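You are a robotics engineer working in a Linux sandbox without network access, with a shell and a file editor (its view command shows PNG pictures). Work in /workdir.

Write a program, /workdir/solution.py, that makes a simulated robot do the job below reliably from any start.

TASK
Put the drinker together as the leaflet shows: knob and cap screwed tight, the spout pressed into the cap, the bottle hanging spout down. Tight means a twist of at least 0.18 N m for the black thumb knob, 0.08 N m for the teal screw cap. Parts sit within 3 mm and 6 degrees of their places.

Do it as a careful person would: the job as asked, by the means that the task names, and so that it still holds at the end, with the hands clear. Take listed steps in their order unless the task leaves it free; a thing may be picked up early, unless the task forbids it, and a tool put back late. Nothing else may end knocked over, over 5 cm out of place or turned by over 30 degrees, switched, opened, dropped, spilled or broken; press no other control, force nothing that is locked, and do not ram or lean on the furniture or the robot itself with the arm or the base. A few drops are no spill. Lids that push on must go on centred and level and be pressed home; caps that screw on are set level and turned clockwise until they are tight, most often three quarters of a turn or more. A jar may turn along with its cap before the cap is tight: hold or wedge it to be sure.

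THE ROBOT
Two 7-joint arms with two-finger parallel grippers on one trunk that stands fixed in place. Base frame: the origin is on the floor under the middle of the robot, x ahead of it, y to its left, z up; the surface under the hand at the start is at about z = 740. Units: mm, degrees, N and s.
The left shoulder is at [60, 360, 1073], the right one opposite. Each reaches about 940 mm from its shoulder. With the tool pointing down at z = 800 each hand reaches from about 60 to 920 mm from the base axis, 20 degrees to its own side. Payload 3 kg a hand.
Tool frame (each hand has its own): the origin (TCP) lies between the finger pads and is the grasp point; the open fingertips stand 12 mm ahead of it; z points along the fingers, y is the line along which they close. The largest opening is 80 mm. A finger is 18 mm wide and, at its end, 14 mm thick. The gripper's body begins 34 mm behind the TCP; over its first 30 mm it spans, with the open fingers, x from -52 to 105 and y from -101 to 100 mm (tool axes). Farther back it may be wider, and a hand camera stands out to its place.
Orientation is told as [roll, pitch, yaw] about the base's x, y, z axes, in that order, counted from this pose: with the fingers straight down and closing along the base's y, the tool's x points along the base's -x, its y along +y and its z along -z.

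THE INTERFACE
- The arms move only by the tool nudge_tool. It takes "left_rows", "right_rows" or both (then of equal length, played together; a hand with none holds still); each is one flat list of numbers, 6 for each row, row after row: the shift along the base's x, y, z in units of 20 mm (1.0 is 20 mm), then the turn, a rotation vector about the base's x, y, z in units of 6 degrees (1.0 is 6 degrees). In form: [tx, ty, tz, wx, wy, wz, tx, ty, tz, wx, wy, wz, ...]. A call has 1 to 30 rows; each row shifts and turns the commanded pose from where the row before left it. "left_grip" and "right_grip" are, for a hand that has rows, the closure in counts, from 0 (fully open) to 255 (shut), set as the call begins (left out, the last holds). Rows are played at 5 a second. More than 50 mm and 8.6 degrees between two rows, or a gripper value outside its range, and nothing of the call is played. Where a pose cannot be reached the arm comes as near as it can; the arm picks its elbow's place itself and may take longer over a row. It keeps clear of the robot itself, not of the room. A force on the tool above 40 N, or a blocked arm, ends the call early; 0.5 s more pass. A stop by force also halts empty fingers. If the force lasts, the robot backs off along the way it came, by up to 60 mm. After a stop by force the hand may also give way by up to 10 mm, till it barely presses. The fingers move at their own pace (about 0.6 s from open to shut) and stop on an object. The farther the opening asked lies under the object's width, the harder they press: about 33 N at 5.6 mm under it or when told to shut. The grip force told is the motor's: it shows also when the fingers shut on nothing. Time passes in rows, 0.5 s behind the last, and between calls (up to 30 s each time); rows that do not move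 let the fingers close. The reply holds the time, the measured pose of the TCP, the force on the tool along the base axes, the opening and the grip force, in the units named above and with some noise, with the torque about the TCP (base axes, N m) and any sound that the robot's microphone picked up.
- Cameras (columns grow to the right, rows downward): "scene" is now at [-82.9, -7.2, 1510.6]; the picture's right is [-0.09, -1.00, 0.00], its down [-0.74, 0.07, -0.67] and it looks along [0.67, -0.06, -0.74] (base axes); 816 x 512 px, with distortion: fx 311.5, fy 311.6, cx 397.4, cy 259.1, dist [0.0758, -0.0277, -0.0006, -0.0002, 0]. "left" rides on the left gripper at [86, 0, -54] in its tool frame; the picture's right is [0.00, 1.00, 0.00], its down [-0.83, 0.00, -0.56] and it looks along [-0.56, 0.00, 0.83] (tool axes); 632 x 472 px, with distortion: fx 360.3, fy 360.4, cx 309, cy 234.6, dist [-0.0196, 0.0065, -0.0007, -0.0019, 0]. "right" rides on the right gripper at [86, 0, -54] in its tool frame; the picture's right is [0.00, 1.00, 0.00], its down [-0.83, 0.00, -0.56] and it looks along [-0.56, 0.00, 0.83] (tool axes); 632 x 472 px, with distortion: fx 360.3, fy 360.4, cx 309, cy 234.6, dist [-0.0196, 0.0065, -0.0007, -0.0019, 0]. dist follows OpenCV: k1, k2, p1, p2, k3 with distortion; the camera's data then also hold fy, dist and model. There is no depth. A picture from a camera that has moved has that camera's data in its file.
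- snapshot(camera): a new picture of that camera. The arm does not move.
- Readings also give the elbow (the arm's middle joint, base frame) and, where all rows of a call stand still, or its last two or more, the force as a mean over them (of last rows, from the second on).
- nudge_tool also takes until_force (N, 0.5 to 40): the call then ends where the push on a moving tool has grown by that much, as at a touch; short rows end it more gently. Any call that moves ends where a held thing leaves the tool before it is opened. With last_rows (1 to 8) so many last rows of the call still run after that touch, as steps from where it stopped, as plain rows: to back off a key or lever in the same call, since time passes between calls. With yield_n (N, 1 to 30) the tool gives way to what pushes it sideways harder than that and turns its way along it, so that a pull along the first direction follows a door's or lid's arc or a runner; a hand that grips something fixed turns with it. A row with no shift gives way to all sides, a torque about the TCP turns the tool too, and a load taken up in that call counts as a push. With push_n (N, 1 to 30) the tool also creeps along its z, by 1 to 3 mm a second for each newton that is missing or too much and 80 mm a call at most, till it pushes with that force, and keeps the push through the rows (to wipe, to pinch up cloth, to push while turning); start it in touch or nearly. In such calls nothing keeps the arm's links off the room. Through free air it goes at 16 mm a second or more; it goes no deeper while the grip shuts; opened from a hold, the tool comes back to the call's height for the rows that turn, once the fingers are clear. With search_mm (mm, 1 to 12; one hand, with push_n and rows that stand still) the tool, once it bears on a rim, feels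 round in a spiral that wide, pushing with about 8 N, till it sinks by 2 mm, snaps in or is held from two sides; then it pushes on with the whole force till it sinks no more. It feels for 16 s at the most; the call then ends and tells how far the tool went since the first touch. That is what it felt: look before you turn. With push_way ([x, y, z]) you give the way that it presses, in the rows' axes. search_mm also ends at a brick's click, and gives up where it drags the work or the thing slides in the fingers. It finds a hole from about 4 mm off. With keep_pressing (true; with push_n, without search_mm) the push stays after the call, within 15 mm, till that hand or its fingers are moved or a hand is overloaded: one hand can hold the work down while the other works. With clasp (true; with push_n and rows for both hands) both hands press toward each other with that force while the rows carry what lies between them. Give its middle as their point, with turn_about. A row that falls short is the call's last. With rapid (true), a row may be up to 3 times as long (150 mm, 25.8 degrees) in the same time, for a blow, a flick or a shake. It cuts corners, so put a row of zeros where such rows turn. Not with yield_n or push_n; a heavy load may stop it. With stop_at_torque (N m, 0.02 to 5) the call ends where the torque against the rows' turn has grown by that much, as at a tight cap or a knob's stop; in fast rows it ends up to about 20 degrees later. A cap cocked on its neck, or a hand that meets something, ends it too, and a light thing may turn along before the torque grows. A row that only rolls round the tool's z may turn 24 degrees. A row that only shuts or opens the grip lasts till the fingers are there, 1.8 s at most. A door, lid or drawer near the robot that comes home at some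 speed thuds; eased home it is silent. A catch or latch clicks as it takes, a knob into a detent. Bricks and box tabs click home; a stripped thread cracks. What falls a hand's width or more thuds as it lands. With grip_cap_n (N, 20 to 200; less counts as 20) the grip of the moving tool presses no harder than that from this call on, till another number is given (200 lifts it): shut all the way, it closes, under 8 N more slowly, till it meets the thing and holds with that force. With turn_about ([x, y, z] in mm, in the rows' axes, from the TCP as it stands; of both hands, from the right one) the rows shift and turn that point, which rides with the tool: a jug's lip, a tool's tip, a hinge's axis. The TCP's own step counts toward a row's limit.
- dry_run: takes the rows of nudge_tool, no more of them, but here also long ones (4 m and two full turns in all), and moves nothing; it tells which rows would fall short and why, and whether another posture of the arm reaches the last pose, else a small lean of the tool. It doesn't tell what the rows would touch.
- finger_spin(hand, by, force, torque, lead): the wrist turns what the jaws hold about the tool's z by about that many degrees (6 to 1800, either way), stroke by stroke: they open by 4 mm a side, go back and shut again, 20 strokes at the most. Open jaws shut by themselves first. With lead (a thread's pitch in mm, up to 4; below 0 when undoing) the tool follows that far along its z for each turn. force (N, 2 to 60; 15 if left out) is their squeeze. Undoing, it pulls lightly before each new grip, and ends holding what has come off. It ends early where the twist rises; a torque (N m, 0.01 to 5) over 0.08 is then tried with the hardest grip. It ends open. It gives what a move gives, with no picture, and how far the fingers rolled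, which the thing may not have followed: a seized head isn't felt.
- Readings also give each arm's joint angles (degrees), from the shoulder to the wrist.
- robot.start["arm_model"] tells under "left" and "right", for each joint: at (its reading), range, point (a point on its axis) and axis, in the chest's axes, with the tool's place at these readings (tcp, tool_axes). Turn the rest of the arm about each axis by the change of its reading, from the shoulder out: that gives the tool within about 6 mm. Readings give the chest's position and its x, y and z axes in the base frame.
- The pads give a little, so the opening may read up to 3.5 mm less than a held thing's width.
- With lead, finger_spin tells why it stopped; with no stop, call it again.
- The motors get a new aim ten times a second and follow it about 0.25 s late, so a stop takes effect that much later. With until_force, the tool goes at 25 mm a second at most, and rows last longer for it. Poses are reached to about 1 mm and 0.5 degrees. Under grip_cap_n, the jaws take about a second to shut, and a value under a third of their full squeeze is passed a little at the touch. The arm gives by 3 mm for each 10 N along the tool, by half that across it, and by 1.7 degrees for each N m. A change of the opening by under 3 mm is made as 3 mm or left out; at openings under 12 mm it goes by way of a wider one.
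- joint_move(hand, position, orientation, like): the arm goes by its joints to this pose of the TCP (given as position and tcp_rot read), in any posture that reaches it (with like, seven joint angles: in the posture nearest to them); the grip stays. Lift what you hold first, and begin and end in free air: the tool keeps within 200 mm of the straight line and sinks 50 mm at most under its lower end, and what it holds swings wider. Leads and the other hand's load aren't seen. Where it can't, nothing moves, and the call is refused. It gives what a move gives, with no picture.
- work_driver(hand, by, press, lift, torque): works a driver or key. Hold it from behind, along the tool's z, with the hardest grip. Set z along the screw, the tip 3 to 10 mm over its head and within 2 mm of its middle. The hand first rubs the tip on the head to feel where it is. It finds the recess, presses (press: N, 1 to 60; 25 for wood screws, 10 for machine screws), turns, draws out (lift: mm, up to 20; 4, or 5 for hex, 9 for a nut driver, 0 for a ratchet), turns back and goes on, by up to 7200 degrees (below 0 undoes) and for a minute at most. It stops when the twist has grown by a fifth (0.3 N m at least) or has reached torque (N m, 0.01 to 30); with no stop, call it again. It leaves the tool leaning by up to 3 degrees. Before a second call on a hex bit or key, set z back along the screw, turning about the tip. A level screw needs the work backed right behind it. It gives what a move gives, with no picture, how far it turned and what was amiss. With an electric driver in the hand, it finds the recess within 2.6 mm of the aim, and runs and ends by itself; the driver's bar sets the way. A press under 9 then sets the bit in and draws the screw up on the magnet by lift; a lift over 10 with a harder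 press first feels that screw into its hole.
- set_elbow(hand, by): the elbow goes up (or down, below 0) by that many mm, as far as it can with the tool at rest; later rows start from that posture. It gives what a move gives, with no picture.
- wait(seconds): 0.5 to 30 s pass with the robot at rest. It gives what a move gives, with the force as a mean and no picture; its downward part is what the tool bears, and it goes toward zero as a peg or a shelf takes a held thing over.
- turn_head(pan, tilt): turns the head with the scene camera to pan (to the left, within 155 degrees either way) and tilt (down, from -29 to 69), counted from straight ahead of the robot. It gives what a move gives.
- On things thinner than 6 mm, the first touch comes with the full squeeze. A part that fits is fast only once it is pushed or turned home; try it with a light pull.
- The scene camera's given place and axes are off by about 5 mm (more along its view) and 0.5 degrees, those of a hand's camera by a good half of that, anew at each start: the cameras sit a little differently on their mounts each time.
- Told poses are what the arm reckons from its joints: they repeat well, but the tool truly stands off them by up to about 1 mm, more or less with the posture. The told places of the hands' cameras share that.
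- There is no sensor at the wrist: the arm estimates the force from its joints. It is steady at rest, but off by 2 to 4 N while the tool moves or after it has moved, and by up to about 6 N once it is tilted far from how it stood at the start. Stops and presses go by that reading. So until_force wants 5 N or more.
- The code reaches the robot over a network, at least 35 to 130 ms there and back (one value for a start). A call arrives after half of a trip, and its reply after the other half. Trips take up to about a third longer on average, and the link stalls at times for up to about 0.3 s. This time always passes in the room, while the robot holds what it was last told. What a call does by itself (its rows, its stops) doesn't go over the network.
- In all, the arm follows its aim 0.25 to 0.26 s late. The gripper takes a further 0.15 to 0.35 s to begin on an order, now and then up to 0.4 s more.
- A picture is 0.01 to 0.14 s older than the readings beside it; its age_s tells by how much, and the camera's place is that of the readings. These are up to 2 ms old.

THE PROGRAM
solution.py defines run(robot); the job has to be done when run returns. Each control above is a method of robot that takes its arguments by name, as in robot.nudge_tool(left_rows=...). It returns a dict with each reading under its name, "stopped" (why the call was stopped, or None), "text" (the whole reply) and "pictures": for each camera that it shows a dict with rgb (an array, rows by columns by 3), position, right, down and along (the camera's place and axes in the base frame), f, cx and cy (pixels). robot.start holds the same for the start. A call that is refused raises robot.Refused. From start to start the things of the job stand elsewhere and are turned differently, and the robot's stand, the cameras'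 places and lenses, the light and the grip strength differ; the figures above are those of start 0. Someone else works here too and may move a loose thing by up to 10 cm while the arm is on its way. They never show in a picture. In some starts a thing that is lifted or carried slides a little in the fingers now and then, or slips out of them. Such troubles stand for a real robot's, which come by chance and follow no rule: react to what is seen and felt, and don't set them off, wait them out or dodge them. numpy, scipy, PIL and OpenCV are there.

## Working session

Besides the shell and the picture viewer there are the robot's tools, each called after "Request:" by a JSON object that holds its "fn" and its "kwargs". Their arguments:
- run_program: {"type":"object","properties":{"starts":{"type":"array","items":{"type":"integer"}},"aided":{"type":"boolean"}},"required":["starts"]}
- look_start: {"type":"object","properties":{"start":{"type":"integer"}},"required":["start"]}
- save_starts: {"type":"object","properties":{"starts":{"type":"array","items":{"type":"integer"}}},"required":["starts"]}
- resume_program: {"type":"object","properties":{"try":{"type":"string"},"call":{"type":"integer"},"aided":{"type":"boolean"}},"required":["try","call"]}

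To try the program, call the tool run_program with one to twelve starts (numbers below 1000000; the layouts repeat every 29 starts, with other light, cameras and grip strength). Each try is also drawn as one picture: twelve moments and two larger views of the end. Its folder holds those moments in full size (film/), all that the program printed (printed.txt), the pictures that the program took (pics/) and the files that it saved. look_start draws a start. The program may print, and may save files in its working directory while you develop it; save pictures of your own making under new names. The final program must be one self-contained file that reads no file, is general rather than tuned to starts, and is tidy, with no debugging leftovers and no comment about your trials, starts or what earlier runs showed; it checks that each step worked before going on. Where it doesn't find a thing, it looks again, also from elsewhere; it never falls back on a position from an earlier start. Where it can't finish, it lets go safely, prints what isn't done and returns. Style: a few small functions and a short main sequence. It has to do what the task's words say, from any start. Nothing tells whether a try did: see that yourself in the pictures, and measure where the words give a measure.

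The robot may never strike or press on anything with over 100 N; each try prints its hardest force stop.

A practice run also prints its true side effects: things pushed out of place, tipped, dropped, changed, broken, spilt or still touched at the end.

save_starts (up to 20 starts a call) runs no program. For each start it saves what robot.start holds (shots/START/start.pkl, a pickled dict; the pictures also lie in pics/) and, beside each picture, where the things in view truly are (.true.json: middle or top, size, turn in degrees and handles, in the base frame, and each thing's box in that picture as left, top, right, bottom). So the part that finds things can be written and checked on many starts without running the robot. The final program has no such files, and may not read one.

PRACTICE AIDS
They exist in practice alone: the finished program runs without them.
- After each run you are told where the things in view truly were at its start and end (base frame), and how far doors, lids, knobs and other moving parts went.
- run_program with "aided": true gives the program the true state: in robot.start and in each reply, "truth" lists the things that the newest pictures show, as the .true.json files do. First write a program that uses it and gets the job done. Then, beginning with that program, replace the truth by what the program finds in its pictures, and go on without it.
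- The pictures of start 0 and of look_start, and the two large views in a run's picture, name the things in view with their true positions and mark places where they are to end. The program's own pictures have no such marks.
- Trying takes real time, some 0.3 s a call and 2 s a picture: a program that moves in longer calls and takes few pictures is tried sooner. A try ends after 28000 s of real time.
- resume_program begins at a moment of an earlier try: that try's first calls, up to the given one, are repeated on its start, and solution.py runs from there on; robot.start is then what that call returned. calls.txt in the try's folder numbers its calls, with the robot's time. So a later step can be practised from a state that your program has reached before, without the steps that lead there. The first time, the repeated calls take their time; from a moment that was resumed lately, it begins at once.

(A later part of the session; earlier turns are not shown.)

```bash
cd /workdir; mkdir -p v; cat > mont.py <<'E'
import cv2,numpy as np,sys
def montage(files,out,cols,crop=None,scale=1,labels=None):
    ims=[]
    for i,f in enumerate(files):
        im=cv2.imread(f) if isinstance(f,str) else f.copy()
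        if crop: im=im[crop[1]:crop[3],crop[0]:crop[2]]
        im=cv2.resize(im,None,fx=scale,fy=scale,interpolation=cv2.INTER_CUBIC if scale>1 else cv2.INTER_AREA)
        cv2.putText(im,str(labels[i] if labels is not None else i),(4,16),0,0.55,(0,255,255),2)
        ims.append(im)
    h=max(i.shape[0] for i in ims);w=max(i.shape[1] for i in ims)
    rows=(len(ims)+cols-1)//cols
    M=np.zeros((rows*h,cols*w,3),np.uint8)
    for k,im in enumerate(ims): M[k//cols*h:k//cols*h+im.shape[0],k%cols*w:k%cols*w+im.shape[1]]=im
    cv2.imwrite(out,M)
E
python3 -c "
from mont import *
montage([f'shots/{s}/pics/000_scene.png' for s in range(15)],'v/a.png',3,(180,140,660,370),1.25)
montage([f'shots/{s}/pics/000_scene.png' for s in range(15,29)],'v/b.png',3,(180,140,660,370),1.25,labels=range(15,29))
"
```

```text
(no output)
```

View /workdir/v/a.png

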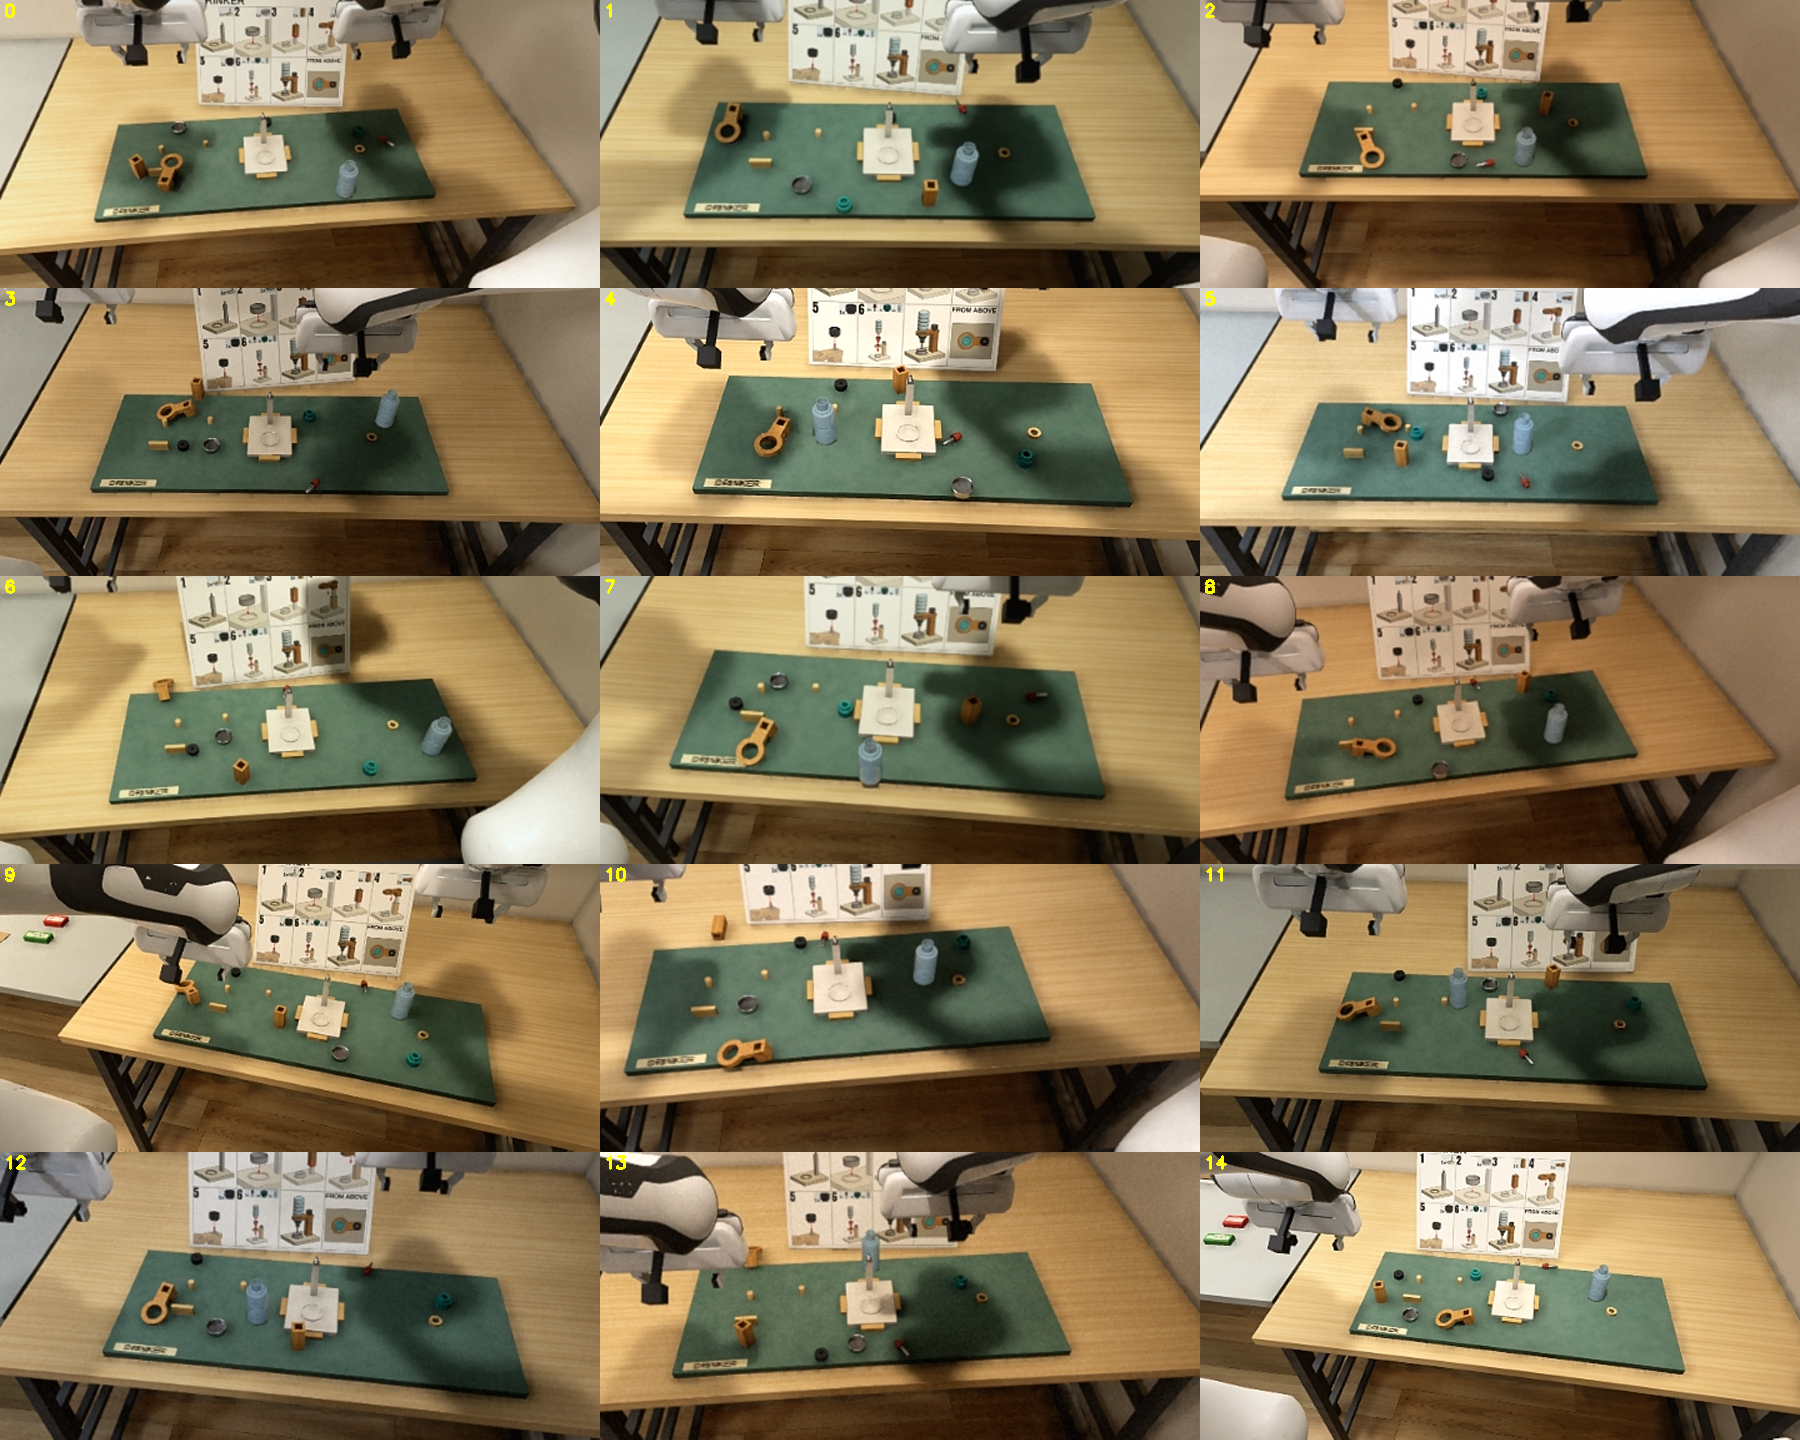

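View /workdir/v/b.png

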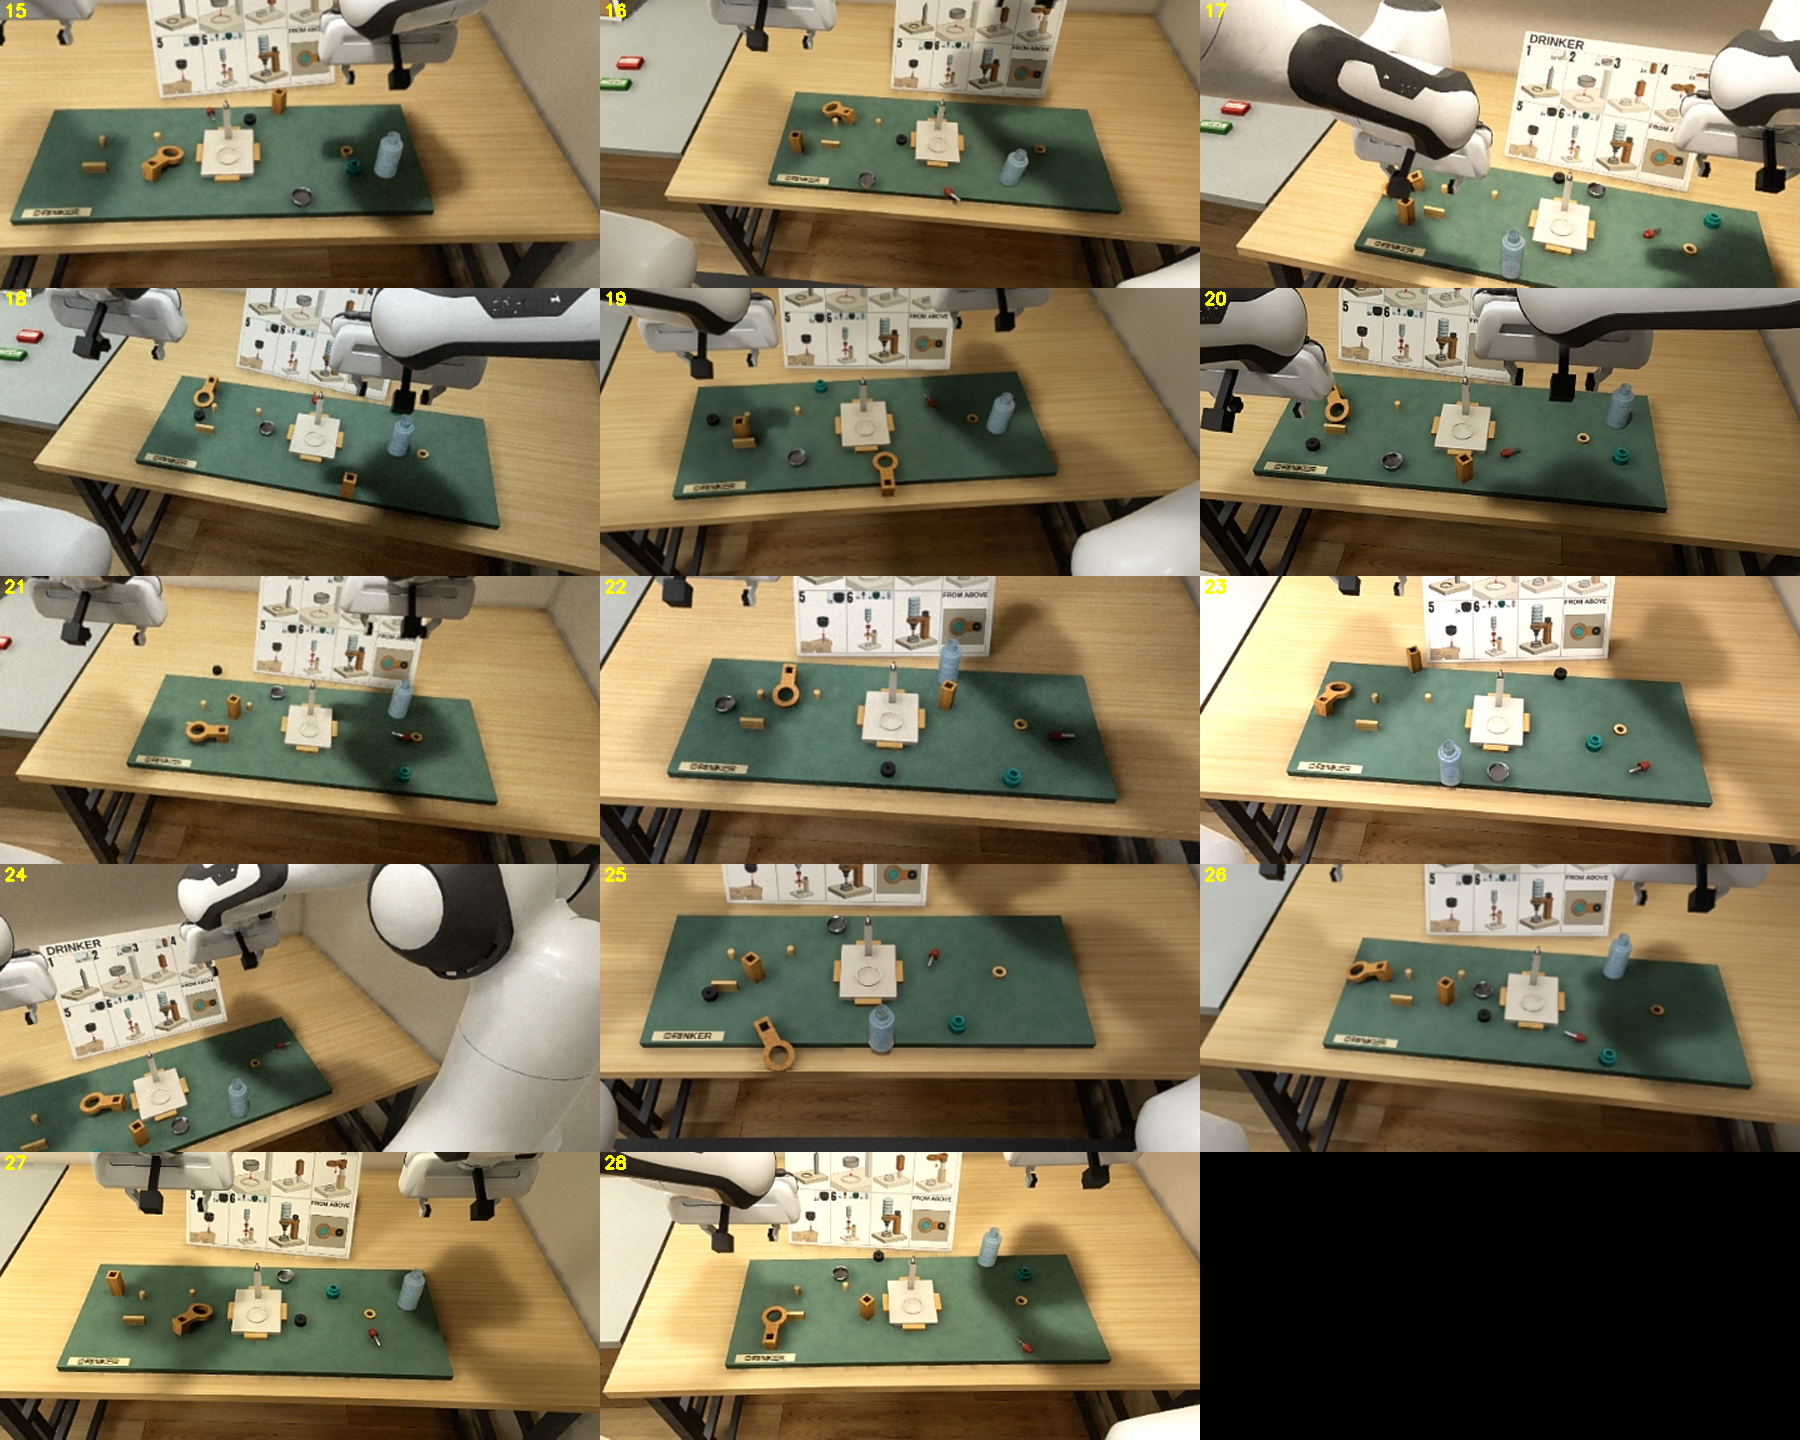

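```bash
cd /workdir; cat > base.py <<'E'
import numpy as np, cv2, json, pickle
from scipy.spatial.transform import Rotation as Rot
R0=np.diag([-1.,1,-1])
def rpy2R(a): return Rot.from_euler('xyz',a,degrees=True).as_matrix()@R0
def R2rpy(R): return Rot.from_matrix(R@R0).as_euler('xyz',degrees=True)
def rz(a): return Rot.from_euler('z',a,degrees=True).as_matrix()
def ry(a): return Rot.from_euler('y',a,degrees=True).as_matrix()
def rx(a): return Rot.from_euler('x',a,degrees=True).as_matrix()
class B:
    def __init__(s,robot):
        s.r=robot; s.last=robot.start; s.n=0
    def pose(s,h): return np.array(s.last[h+'_position']),rpy2R(s.last[h+'_tcp_rot'])
    def rows(s,h,p,R=None,step=40,turn=8):
        p0,Ra=s.pose(h)
        if R is None:R=Ra
        d=np.array(p)-p0; w=Rot.from_matrix(R@Ra.T).as_rotvec(degrees=True)
        n=int(max(1,np.ceil(np.linalg.norm(d)/step),np.ceil(np.linalg.norm(w)/turn)))
        return [list(d/n/20)+list(w/n/6)]*n
    def play(s,h,rows,grip=None,**k):
        for i in range(0,len(rows),30):
            a={h+'_rows':[float(v) for r in rows[i:i+30] for v in r]}
            if grip is not None:a[h+'_grip']=grip
            s.last=s.r.nudge_tool(**a,**k)
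            if s.last['stopped']:break
        s.show(h)
        return s.last
    def show(s,h):
        l=s.last
        print('t',l['time_s'],h,l[h+'_position'],l[h+'_tcp_rot'],'F',l[h+'_ft_force'],'M',l[h+'_moment'],'op',l[h+'_opening'],l[h+'_gripper_force'],'stop',l['stopped'])
    def go(s,h,p,R=None,step=40,turn=8,grip=None,**k):
        return s.play(h,s.rows(h,p,R,step,turn),grip,**k)
    def snap(s,c):
        o=s.r.snapshot(camera=c); return o
    def look(s,h,target,dist,yaw=0,pitch=0):
        R=rz(yaw)@ry(pitch)@R0
        al=R@np.array([-.56,0,.83]); cam=np.array(target)-al*dist
        s.go(h,cam-R@np.array([86,0,-54.]),R)
        return s.snap(h)
E
cat base.py > solution.py; cat >> solution.py <<'E'
def run(robot):
    b=B(robot)
    b.go('left',[500,300,1100])
    print(b.last['text']); print(b.last.keys(), b.last['pictures'].keys())
    o=b.look('right',[850,-82,880],380,-6,-30)
    print(o['text'],o.keys())
    for y in (-220,-130,-40,50):
        o=b.look('right',[880+0.1*(y+82),y,930],190,-6,-30)
    for y in (50,-40,-130,-220):
        o=b.look('right',[830+0.1*(y+82),y,820],190,-6,-20)
    b.go('right',[560,-250,1000],R0)
    b.look('right',[590,-360,765],150)
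    b.look('right',[590,-360,765],150,60)
    b.look('right',[631,-295,765],150,0)
    b.look('right',[573,-290,765],150,0)
    b.go('right',[500,-250,1000],R0)
    b.look('right',[448,-219,820],200,0)
    b.look('right',[448,-219,820],200,0,-25)
    b.go('right',[500,-250,1000],R0)
    b.look('right',[573,-40,810],220,0)
    b.look('right',[573,-40,810],220,70,-15)
    b.go('right',[500,-250,1000],R0)
    b.look('left',[526,190,775],160,0)
    b.look('left',[526,190,775],160,-80,-20)
    b.look('left',[541,263,785],160,0)
    b.look('left',[686,183,765],150,0)
    b.go('left',[600,100,1000],R0)
    b.look('left',[688,-54,765],200,-70,20)
E
```

```text
(no output)
```

Request:
{"fn": "run_program", "kwargs": {"starts": [0], "aided": true}}

```text
start 0: the program ran to its end; ended at 57 s after 50 calls; force stops 0; side effects: none; picture: runs/004_start0/film.png
truly, at the start (base frame, mm): steel drip dish middle [686.0, 183.0, 764.0], turned -135.0 degrees; square wooden sleeve middle [541.0, 263.0, 785.0], turned 131.0 degrees; ring bracket middle [526.0, 190.0, 773.0], turned 78.0 degrees; drinker bottle middle [448.0, -219.0, 807.0], turned 101.0 degrees; black thumb knob middle [688.0, -54.0, 765.0], turned 35.0 degrees; teal screw cap middle [631.0, -295.0, 769.0], turned 88.0 degrees; steel spout middle [590.0, -360.0, 765.0], turned -142.0 degrees; drinker stand middle [573.0, -40.0, 814.0], turned -90.0 degrees; drinker kit board middle [573.0, -40.0, 759.0], turned -90.0 degrees; drinker leaflet middle [875.0, -82.0, 873.0], turned -96.0 degrees
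truly, at the end (base frame, mm): drinker bottle middle [448.0, -219.0, 807.0], turned 101.0 degrees; black thumb knob middle [688.0, -54.0, 765.0], turned 35.0 degrees; teal screw cap middle [631.0, -295.0, 769.0], turned 88.0 degrees; steel spout middle [590.0, -360.0, 765.0], turned -142.0 degrees; drinker stand middle [573.0, -40.0, 814.0], turned -90.0 degrees; drinker kit board middle [573.0, -40.0, 759.0], turned -90.0 degrees; drinker leaflet middle [875.0, -82.0, 873.0], turned -96.0 degrees
2, -5.7] F [0.1, -0.4, 1.0] M [0.03, 0.06, 0.14] op 79.9 0.0 stop None
t 13.2 right [780.3, -33.9, 909.0] [0.1, -19.8, -6.1] F [1.2, -1.3, -0.2] M [0.07, 0.03, 0.15] op 79.9 0.0 stop None
t 14.6 right [770.6, -125.1, 910.6] [-0.3, -20.2, -6.0] F [-0.5, -1.4, 0.7] M [0.17, 0.0, 0.13] op 79.9 0.1 stop None
t 15.9 right [761.5, -212.5, 910.5] [0.4, -19.9, -5.9] F [0.4, 1.1, 1.0] M [-0.1, 0.09, 0.09] op 79.9 0.0 stop None
t 18.6 right [560.6, -250.3, 999.9] [-0.4, -0.1, 0.0] F [2.3, 0.3, -0.1] M [0.05, 0.32, 0.04] op 79.9 0.1 stop None
t 20.4 right [592.1, -359.3, 834.9] [0.2, 0.2, 0.1] F [1.4, -0.7, 1.1] M [0.1, 0.31, 0.12] op 79.9 0.0 stop None
t 22.7 right [591.6, -358.7, 835.9] [-0.2, -0.1, 59.9] F [0.2, -0.8, 1.6] M [0.06, 0.08, -0.08] op 79.9 0.1 stop None
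t 25.1 right [632.7, -294.7, 836.3] [0.1, 0.1, -0.2] F [0.7, 1.3, -1.6] M [-0.19, 0.13, 0.03] op 79.9 0.0 stop None
t 26.3 right [574.6, -290.5, 835.2] [0.1, -0.1, 0.0] F [0.7, -0.6, -0.6] M [0.06, 0.2, 0.08] op 79.9 0.0 stop None
t 28.0 right [500.8, -249.6, 999.6] [-0.3, -0.1, 0.1] F [0.4, 0.6, 0.4] M [-0.07, 0.2, -0.05] op 79.9 0.0 stop None
t 29.2 right [420.8, -219.4, 932.7] [0.1, -0.1, 0.0] F [0.0, -0.8, 0.1] M [0.09, 0.17, 0.14] op 79.9 0.1 stop None
t 32.2 right [378.0, -218.9, 911.0] [-0.1, -25.0, 0.0] F [1.7, -2.3, 1.2] M [0.19, 0.12, 0.2] op 79.9 0.1 stop None
t 33.7 right [500.1, -249.9, 999.7] [-0.1, 0.5, 0.2] F [-0.9, -0.1, -0.8] M [0.07, 0.01, 0.08] op 79.9 0.2 stop None
t 36.3 right [534.9, -39.9, 938.5] [0.3, -0.4, -0.1] F [1.1, -1.1, 0.1] M [0.24, 0.16, 0.03] op 79.9 0.1 stop None
t 39.6 right [549.7, -104.8, 924.3] [-0.2, -15.0, 69.8] F [-0.1, -2.0, 1.0] M [0.12, -0.06, 0.02] op 79.9 0.0 stop None
t 42.1 right [499.9, -250.3, 1000.7] [0.2, -0.2, 0.0] F [0.6, 0.5, 0.2] M [-0.03, 0.32, -0.01] op 79.9 0.1 stop None
t 44.1 left [522.4, 190.3, 854.5] [0.1, 0.1, 0.0] F [1.1, 0.4, 0.6] M [-0.12, 0.1, 0.25] op 79.9 0.1 stop None
t 47.0 left [520.1, 218.9, 846.9] [0.1, -20.4, -80.1] F [0.4, 0.3, 0.5] M [-0.04, 0.06, 0.11] op 79.9 0.1 stop None
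t 50.1 left [537.3, 263.3, 863.7] [-0.3, 0.4, 0.3] F [2.8, 0.3, -0.2] M [-0.01, 0.28, 0.14] op 79.9 0.0 stop None
t 51.8 left [688.6, 183.2, 835.8] [0.3, 0.2, 0.2] F [1.8, 0.2, 2.2] M [-0.15, 0.34, 0.11] op 79.9 0.1 stop None
t 53.9 left [598.9, 99.6, 1000.3] [-0.3, -0.2, -0.2] F [3.4, 0.1, -0.3] M [0.04, 0.37, 0.14] op 79.9 0.0 stop None
t 56.5 left [684.8, -52.0, 889.3] [1.0, 18.3, -63.9] F [0.6, -1.0, -1.5] M [0.21, 0.12, 0.24] op 79.9 0.1 stop None
```

```bash
cd /workdir; ls runs/004_start0 runs/004_start0/pics | head -100 | tr '\n' ' '; head -c 3000 runs/004_start0/printed.txt; head -20 runs/004_start0/calls.txt
```

```text
runs/004_start0: calls.txt film film.png pics printed.txt solution.py  runs/004_start0/pics: 000_left.json 000_left.png 000_right.json 000_right.png 000_scene.json 000_scene.png 003_right.json 003_right.png 006_right.json 006_right.png 008_right.json 008_right.png 010_right.json 010_right.png 012_right.json 012_right.png 015_right.json 015_right.png 017_right.json 017_right.png 019_right.json 019_right.png 021_right.json 021_right.png 025_right.json 025_right.png 027_right.json 027_right.png 030_right.json 030_right.png 032_right.json 032_right.png 035_right.json 035_right.png 038_right.json 038_right.png 041_right.json 041_right.png 044_right.json 044_right.png 047_left.json 047_left.png 050_left.json 050_left.png 052_left.json 052_left.png 054_left.json 054_left.png 058_left.json 058_left.png t 1.4 left [499.6, 300.2, 1100.5] [-0.2, -0.1, -0.1] F [2.2, -0.3, 0.1] M [-0.15, 0.01, 0.02] op 79.9 0.1 stop None
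time_s: 1.4
left_position: [499.6, 300.2, 1100.5]
left_tcp_rot: [-0.2, -0.1, -0.1]
left_ft_force: [2.2, -0.3, 0.1]
left_moment: [-0.15, 0.01, 0.02]
left_opening: 79.9
left_gripper_force: 0.1
left_joint angles: [11.7, -19.4, -3.7, 134.9, -1.2, 64.4, 8.6]
left_elbow: [34.1, 371.2, 1398.1]
right_position: [590.9, -283.0, 1039.7]
right_tcp_rot: [0.0, 0.1, 0.0]
right_ft_force: [1.3, 0.4, 1.6]
right_moment: [-0.17, 0.24, 0.13]
right_opening: 79.9
right_gripper_force: 0.1
right_joint angles: [5.7, 0.0, 2.5, 123.4, 0.0, 56.7, 8.3]
right_elbow: [142.0, -348.0, 1388.9]
left joints allow a turn about the tool's z of: [260.0, -120.0]
chest position: [0.2, -0.1, 1073.1]
chest axes: [[1.0, 0.0, -0.0001], [0.0, 1.0, 0.0001], [0.0001, -0.0001, 1.0]]
head pan, tilt: [-5.1, 47.7]
dict_keys(['stopped', 'text', 'time_s', 'left_position', 'left_tcp_rot', 'left_ft_force', 'left_moment', 'left_opening', 'left_gripper_force', 'left_joint angles', 'left_elbow', 'right_position', 'right_tcp_rot', 'right_ft_force', 'right_moment', 'right_opening', 'right_gripper_force', 'right_joint angles', 'right_elbow', "left joints allow a turn about the tool's z of", 'chest position', 'chest axes', 'head pan, tilt', 'truth', 'pictures']) dict_keys([])
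t 4.0 right [610.5, -57.7, 1042.7] [0.3, -30.2, -6.1] F [-0.5, -1.8, 0.4] M [0.28, -0.26, 0.24] op 79.9 0.0 stop None
taken dict_keys(['stopped', 'text', 'taken', 'truth', 'pictures'])
t 6.3 right [797.5, -214.0, 1010.2] [-0.3, -29.9, -6.1] F [1.3, -3.1, 1.7] M [0.23, 0.08, 0.28] op 79.9 0.1 stop None
t 7.8 right [805.9, -120.7, 1009.2] [0.2, -29.8, -5.9] F [0.1, -2.2, 1.0] M [0.2, 0.0, 0.22] op 79.9 0.1 stop None
t 9.2 right [815.3, -32.9, 1009.6] [-0.4, -30.1, -5.7] F [-0.1, -2.1, 1.1] M [0.23, -0.05, 0.32] op 79.9 0.2 stop None
t 10.6 right [824.3, 56.1, 1011.3] [0.3, -29.9, -6.6] F [1.4, -3.8, 2.3] M [0.37, 0.23, 0.35] op 79.9 0.0 stop None
t 11.9 right [788.6, 56.8, 910.6] [0.2, -20.2, -5.7] F [0.1, -0.4, 1.0] M [0.03, 0.06, 0.14] op 79.9 0.0 stop None
t 13.2 right [780.3, -33.9, 909.0] [0.1, -19.8, -6.1] F [1.2, -1.3, -0.2] M [0.07, 0.03, 0.15] op 79.9 0.0 stop None
t 14.6 right [770.6, -125.1, 910.6] [-0.3, -20.2, -6.0] F [-0.5, -1.4, 0.7] M [0.17, 0.0, 0.13] op 79.9 0.1 stop None
t 15.9 right [761.5, -212.5, 910.5] [0.4, -19.9, -5.9] F [0.4, 1.1, 1.0] M [-0.1, 0.09, 0.09] op 79.9 0.0 stop None
t 18.6 right [560.6, -250.3, 999.9] [-0.4, -0.1, 0.0] F [2.3, 0.3, -0.1] M [0.05, 0.32, 0.04] op 79.9 0.1 stop None
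t 20.4 right [592.1, -359.3, 834.9] [0.2, 0.2, 0.1] F [1.4, -0.7, 1.1] M [0.1, 0.31, 0.12] op 79.9 0.0 stop None
t 22.7 right [591.6, -358.7, 835.9] [-0.2, -0.1, 59.9] F [0.2, -0.8, 1.6] M [0.06, 0.08, -0.08] op 79.9 0.1 stop None
t 25.1 right [632.7, -294.7, 836.3] [0.1, 0.1, -0.2] F [0.7, 1.3, -1.6] M [-0.19, 0.13, 0.03] op 79.9 0.0 stop None
t 26.3 right [574.6, -290.5, 835.2] [0.1, -0.1, 0.0] F [0.7, -0.6, -01 1.4 s nudge_tool
2 4.0 s nudge_tool
3 4.1 s snapshot
4 6.3 s nudge_tool
5 6.4 s snapshot
6 7.8 s nudge_tool
7 7.9 s snapshot
8 9.2 s nudge_tool
9 9.3 s snapshot
10 10.6 s nudge_tool
11 10.7 s snapshot
12 11.9 s nudge_tool
13 12.0 s snapshot
14 13.2 s nudge_tool
15 13.3 s snapshot
16 14.6 s nudge_tool
17 14.7 s snapshot
18 15.9 s nudge_tool
19 16.0 s snapshot
20 18.6 s nudge_tool
```

View /workdir/runs/004_start0/film.png

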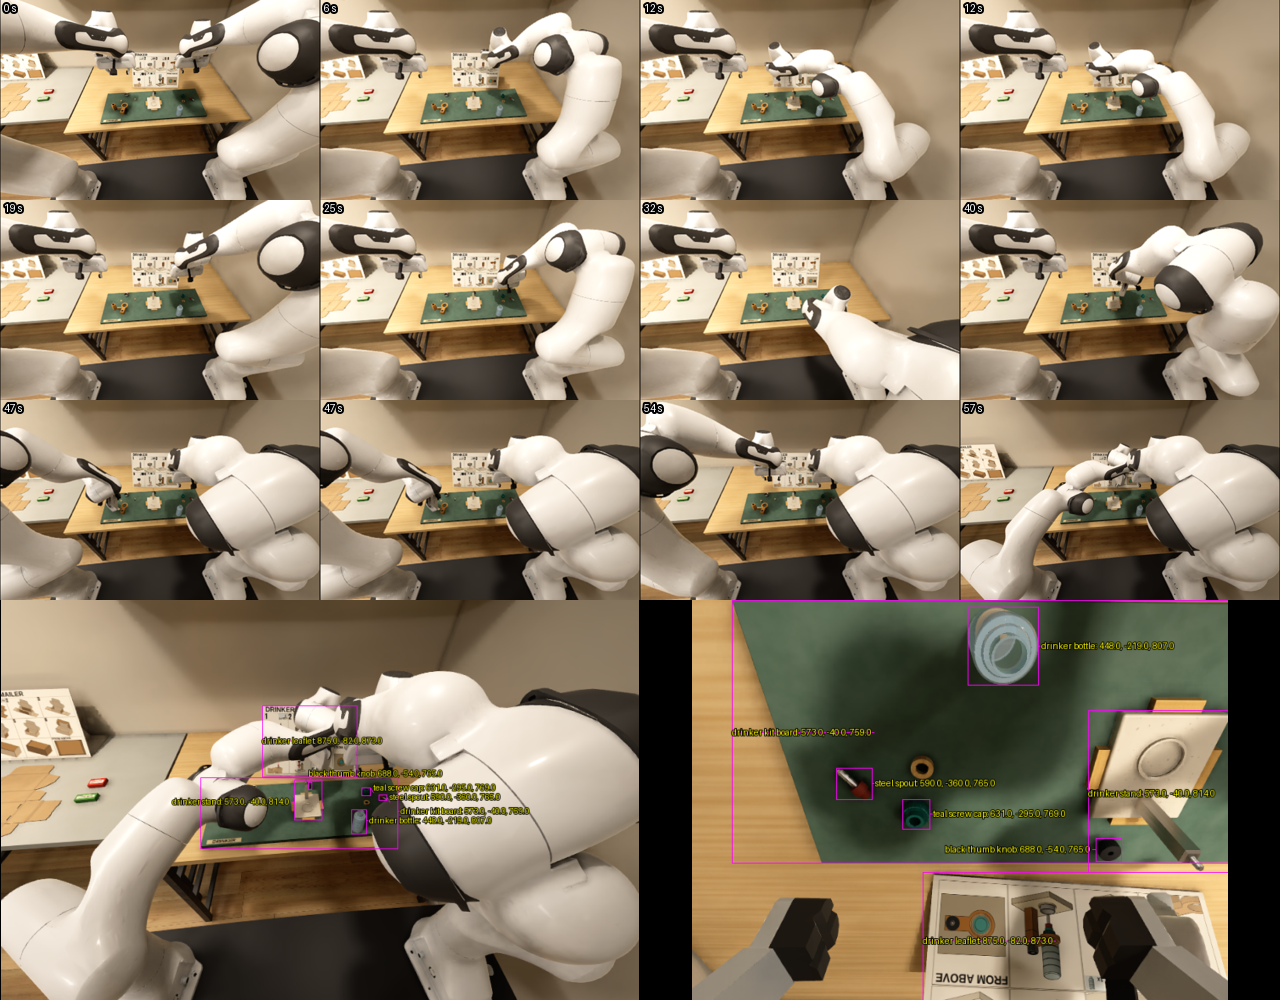

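```bash
cd /workdir; python3 -c "
from mont import *
P='runs/004_start0/pics/'
f=lambda n:cv2.rotate(cv2.imread(P+n+'.png'),cv2.ROTATE_180)
montage([f('003_right')],'v/a.png',1,None,2)
montage([f(n+'_right') for n in ['012','008','015','019']],'v/b.png',2,None,1.5)
"
```

```text
(no output)
```

View /workdir/v/a.png

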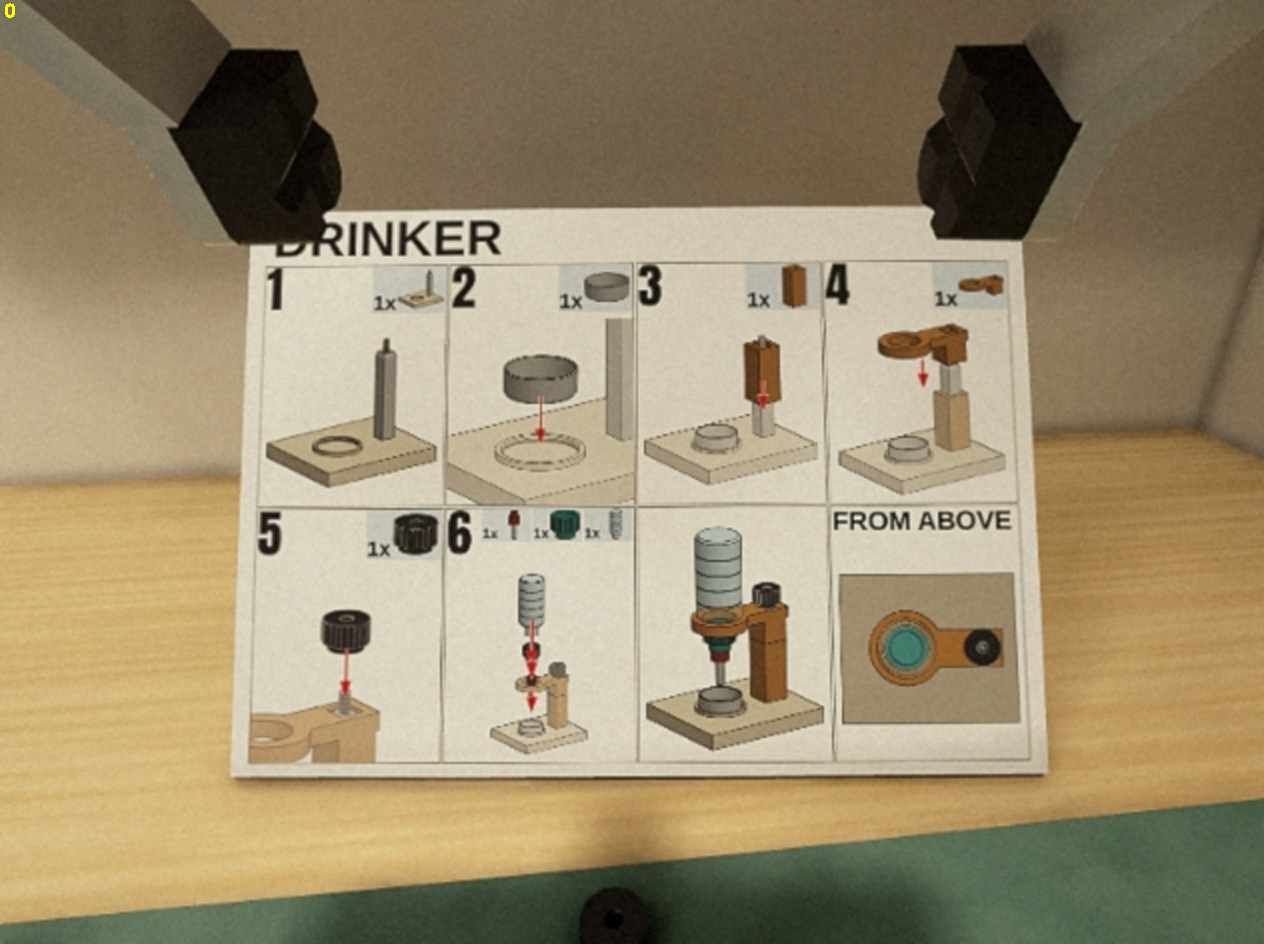

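View /workdir/v/b.png

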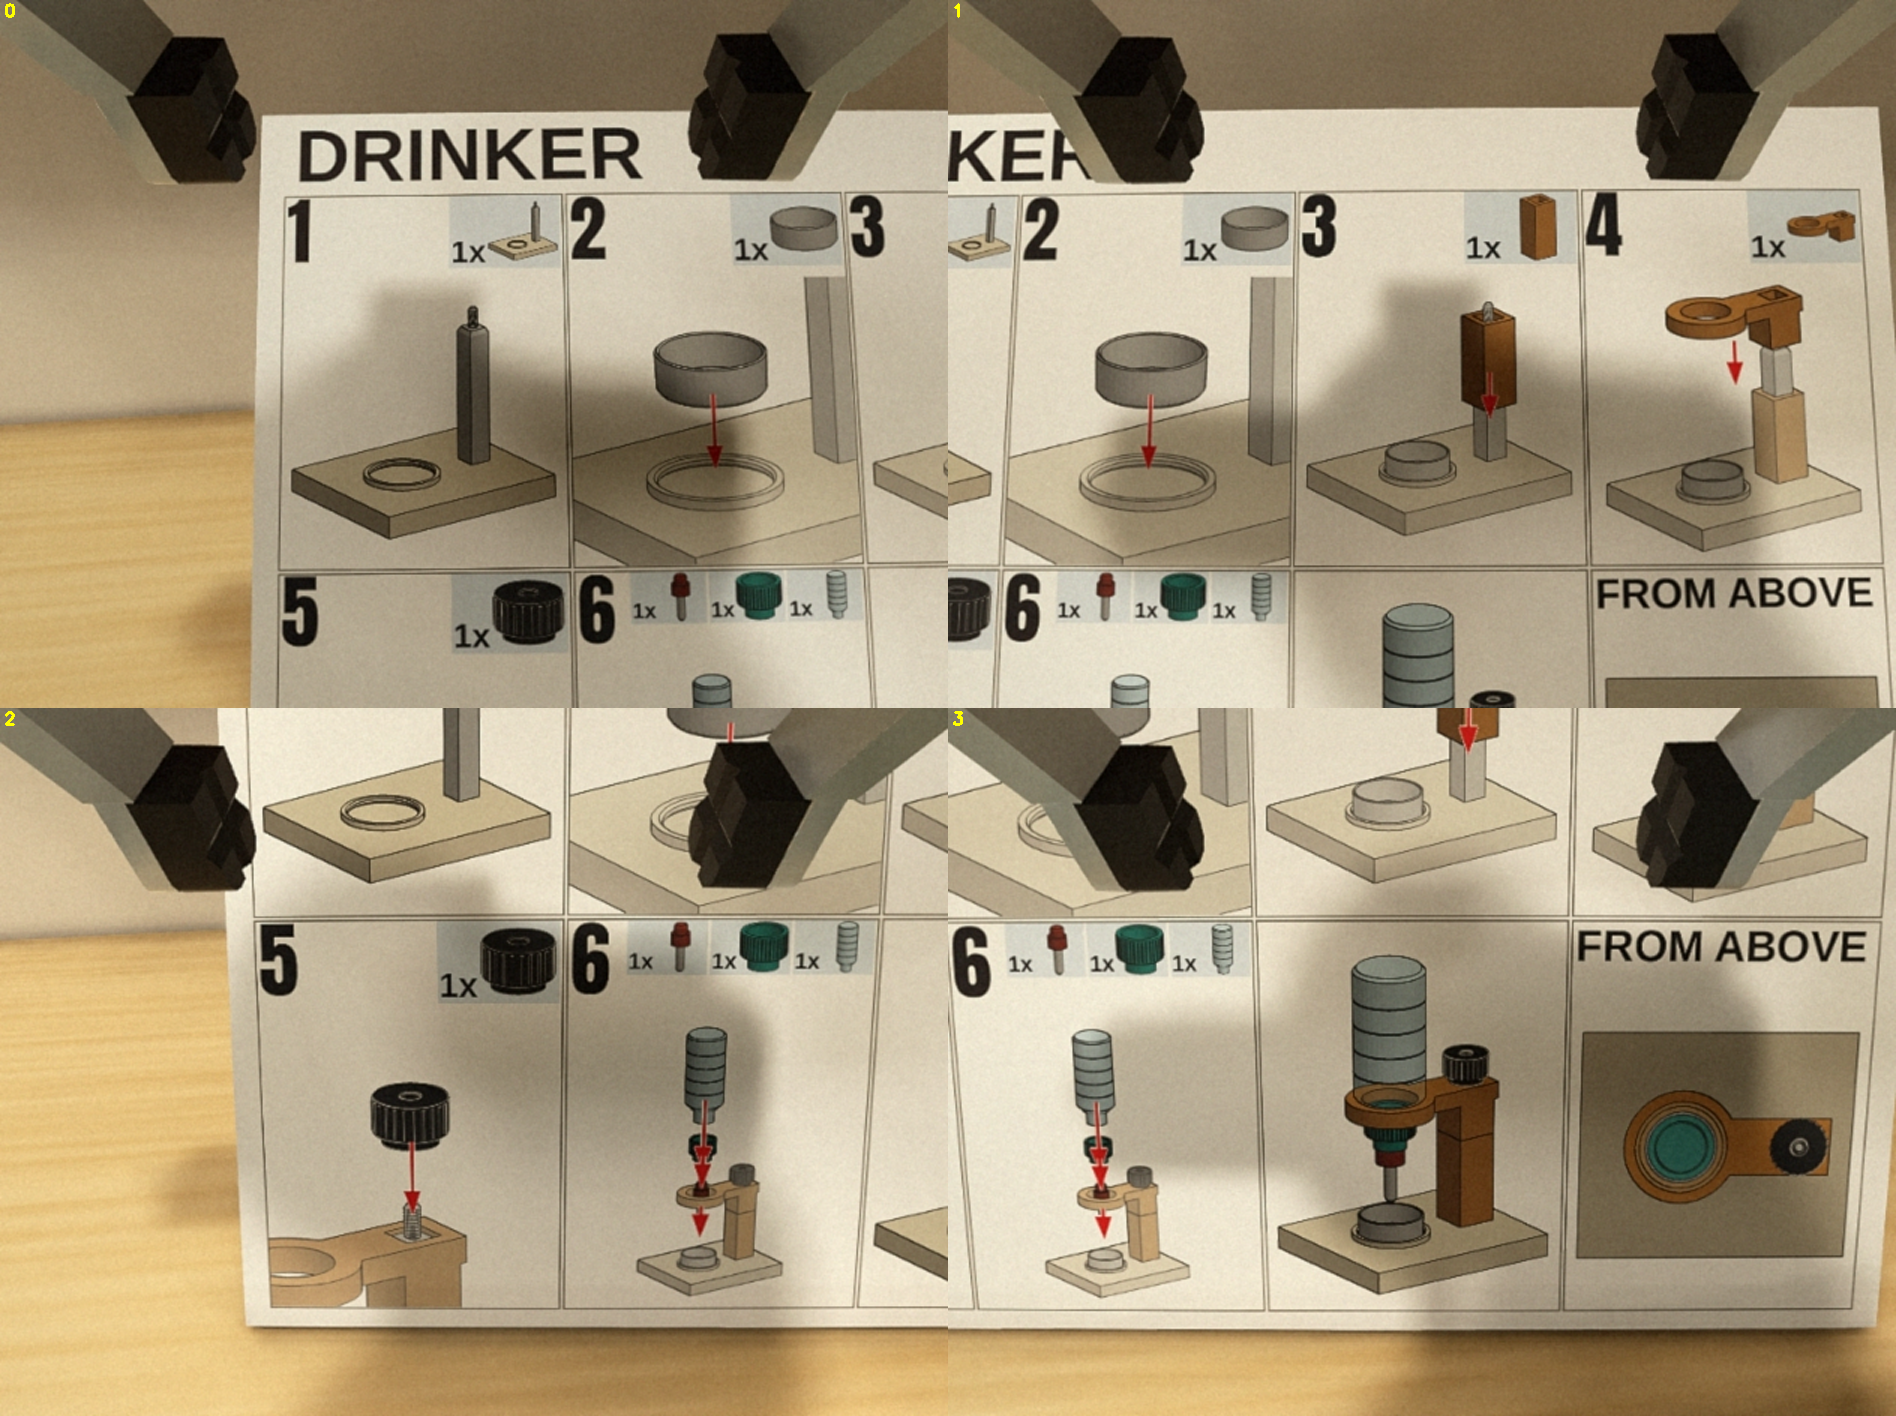

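```bash
cd /workdir; python3 -c "
from mont import *
P='runs/004_start0/pics/'
f=lambda n:cv2.rotate(cv2.imread(P+n+'.png'),cv2.ROTATE_180)
L=['025_right','027_right','030_right','035_right','038_right','041_right']
montage([f(n) for n in L],'v/a.png',3,(116,50,516,420),1.6,L)
L=['044_right','047_left','050_left','052_left','054_left','058_left']
montage([f(n) for n in L],'v/b.png',3,(116,50,516,420),1.6,L)
"
```

```text
(no output)
```

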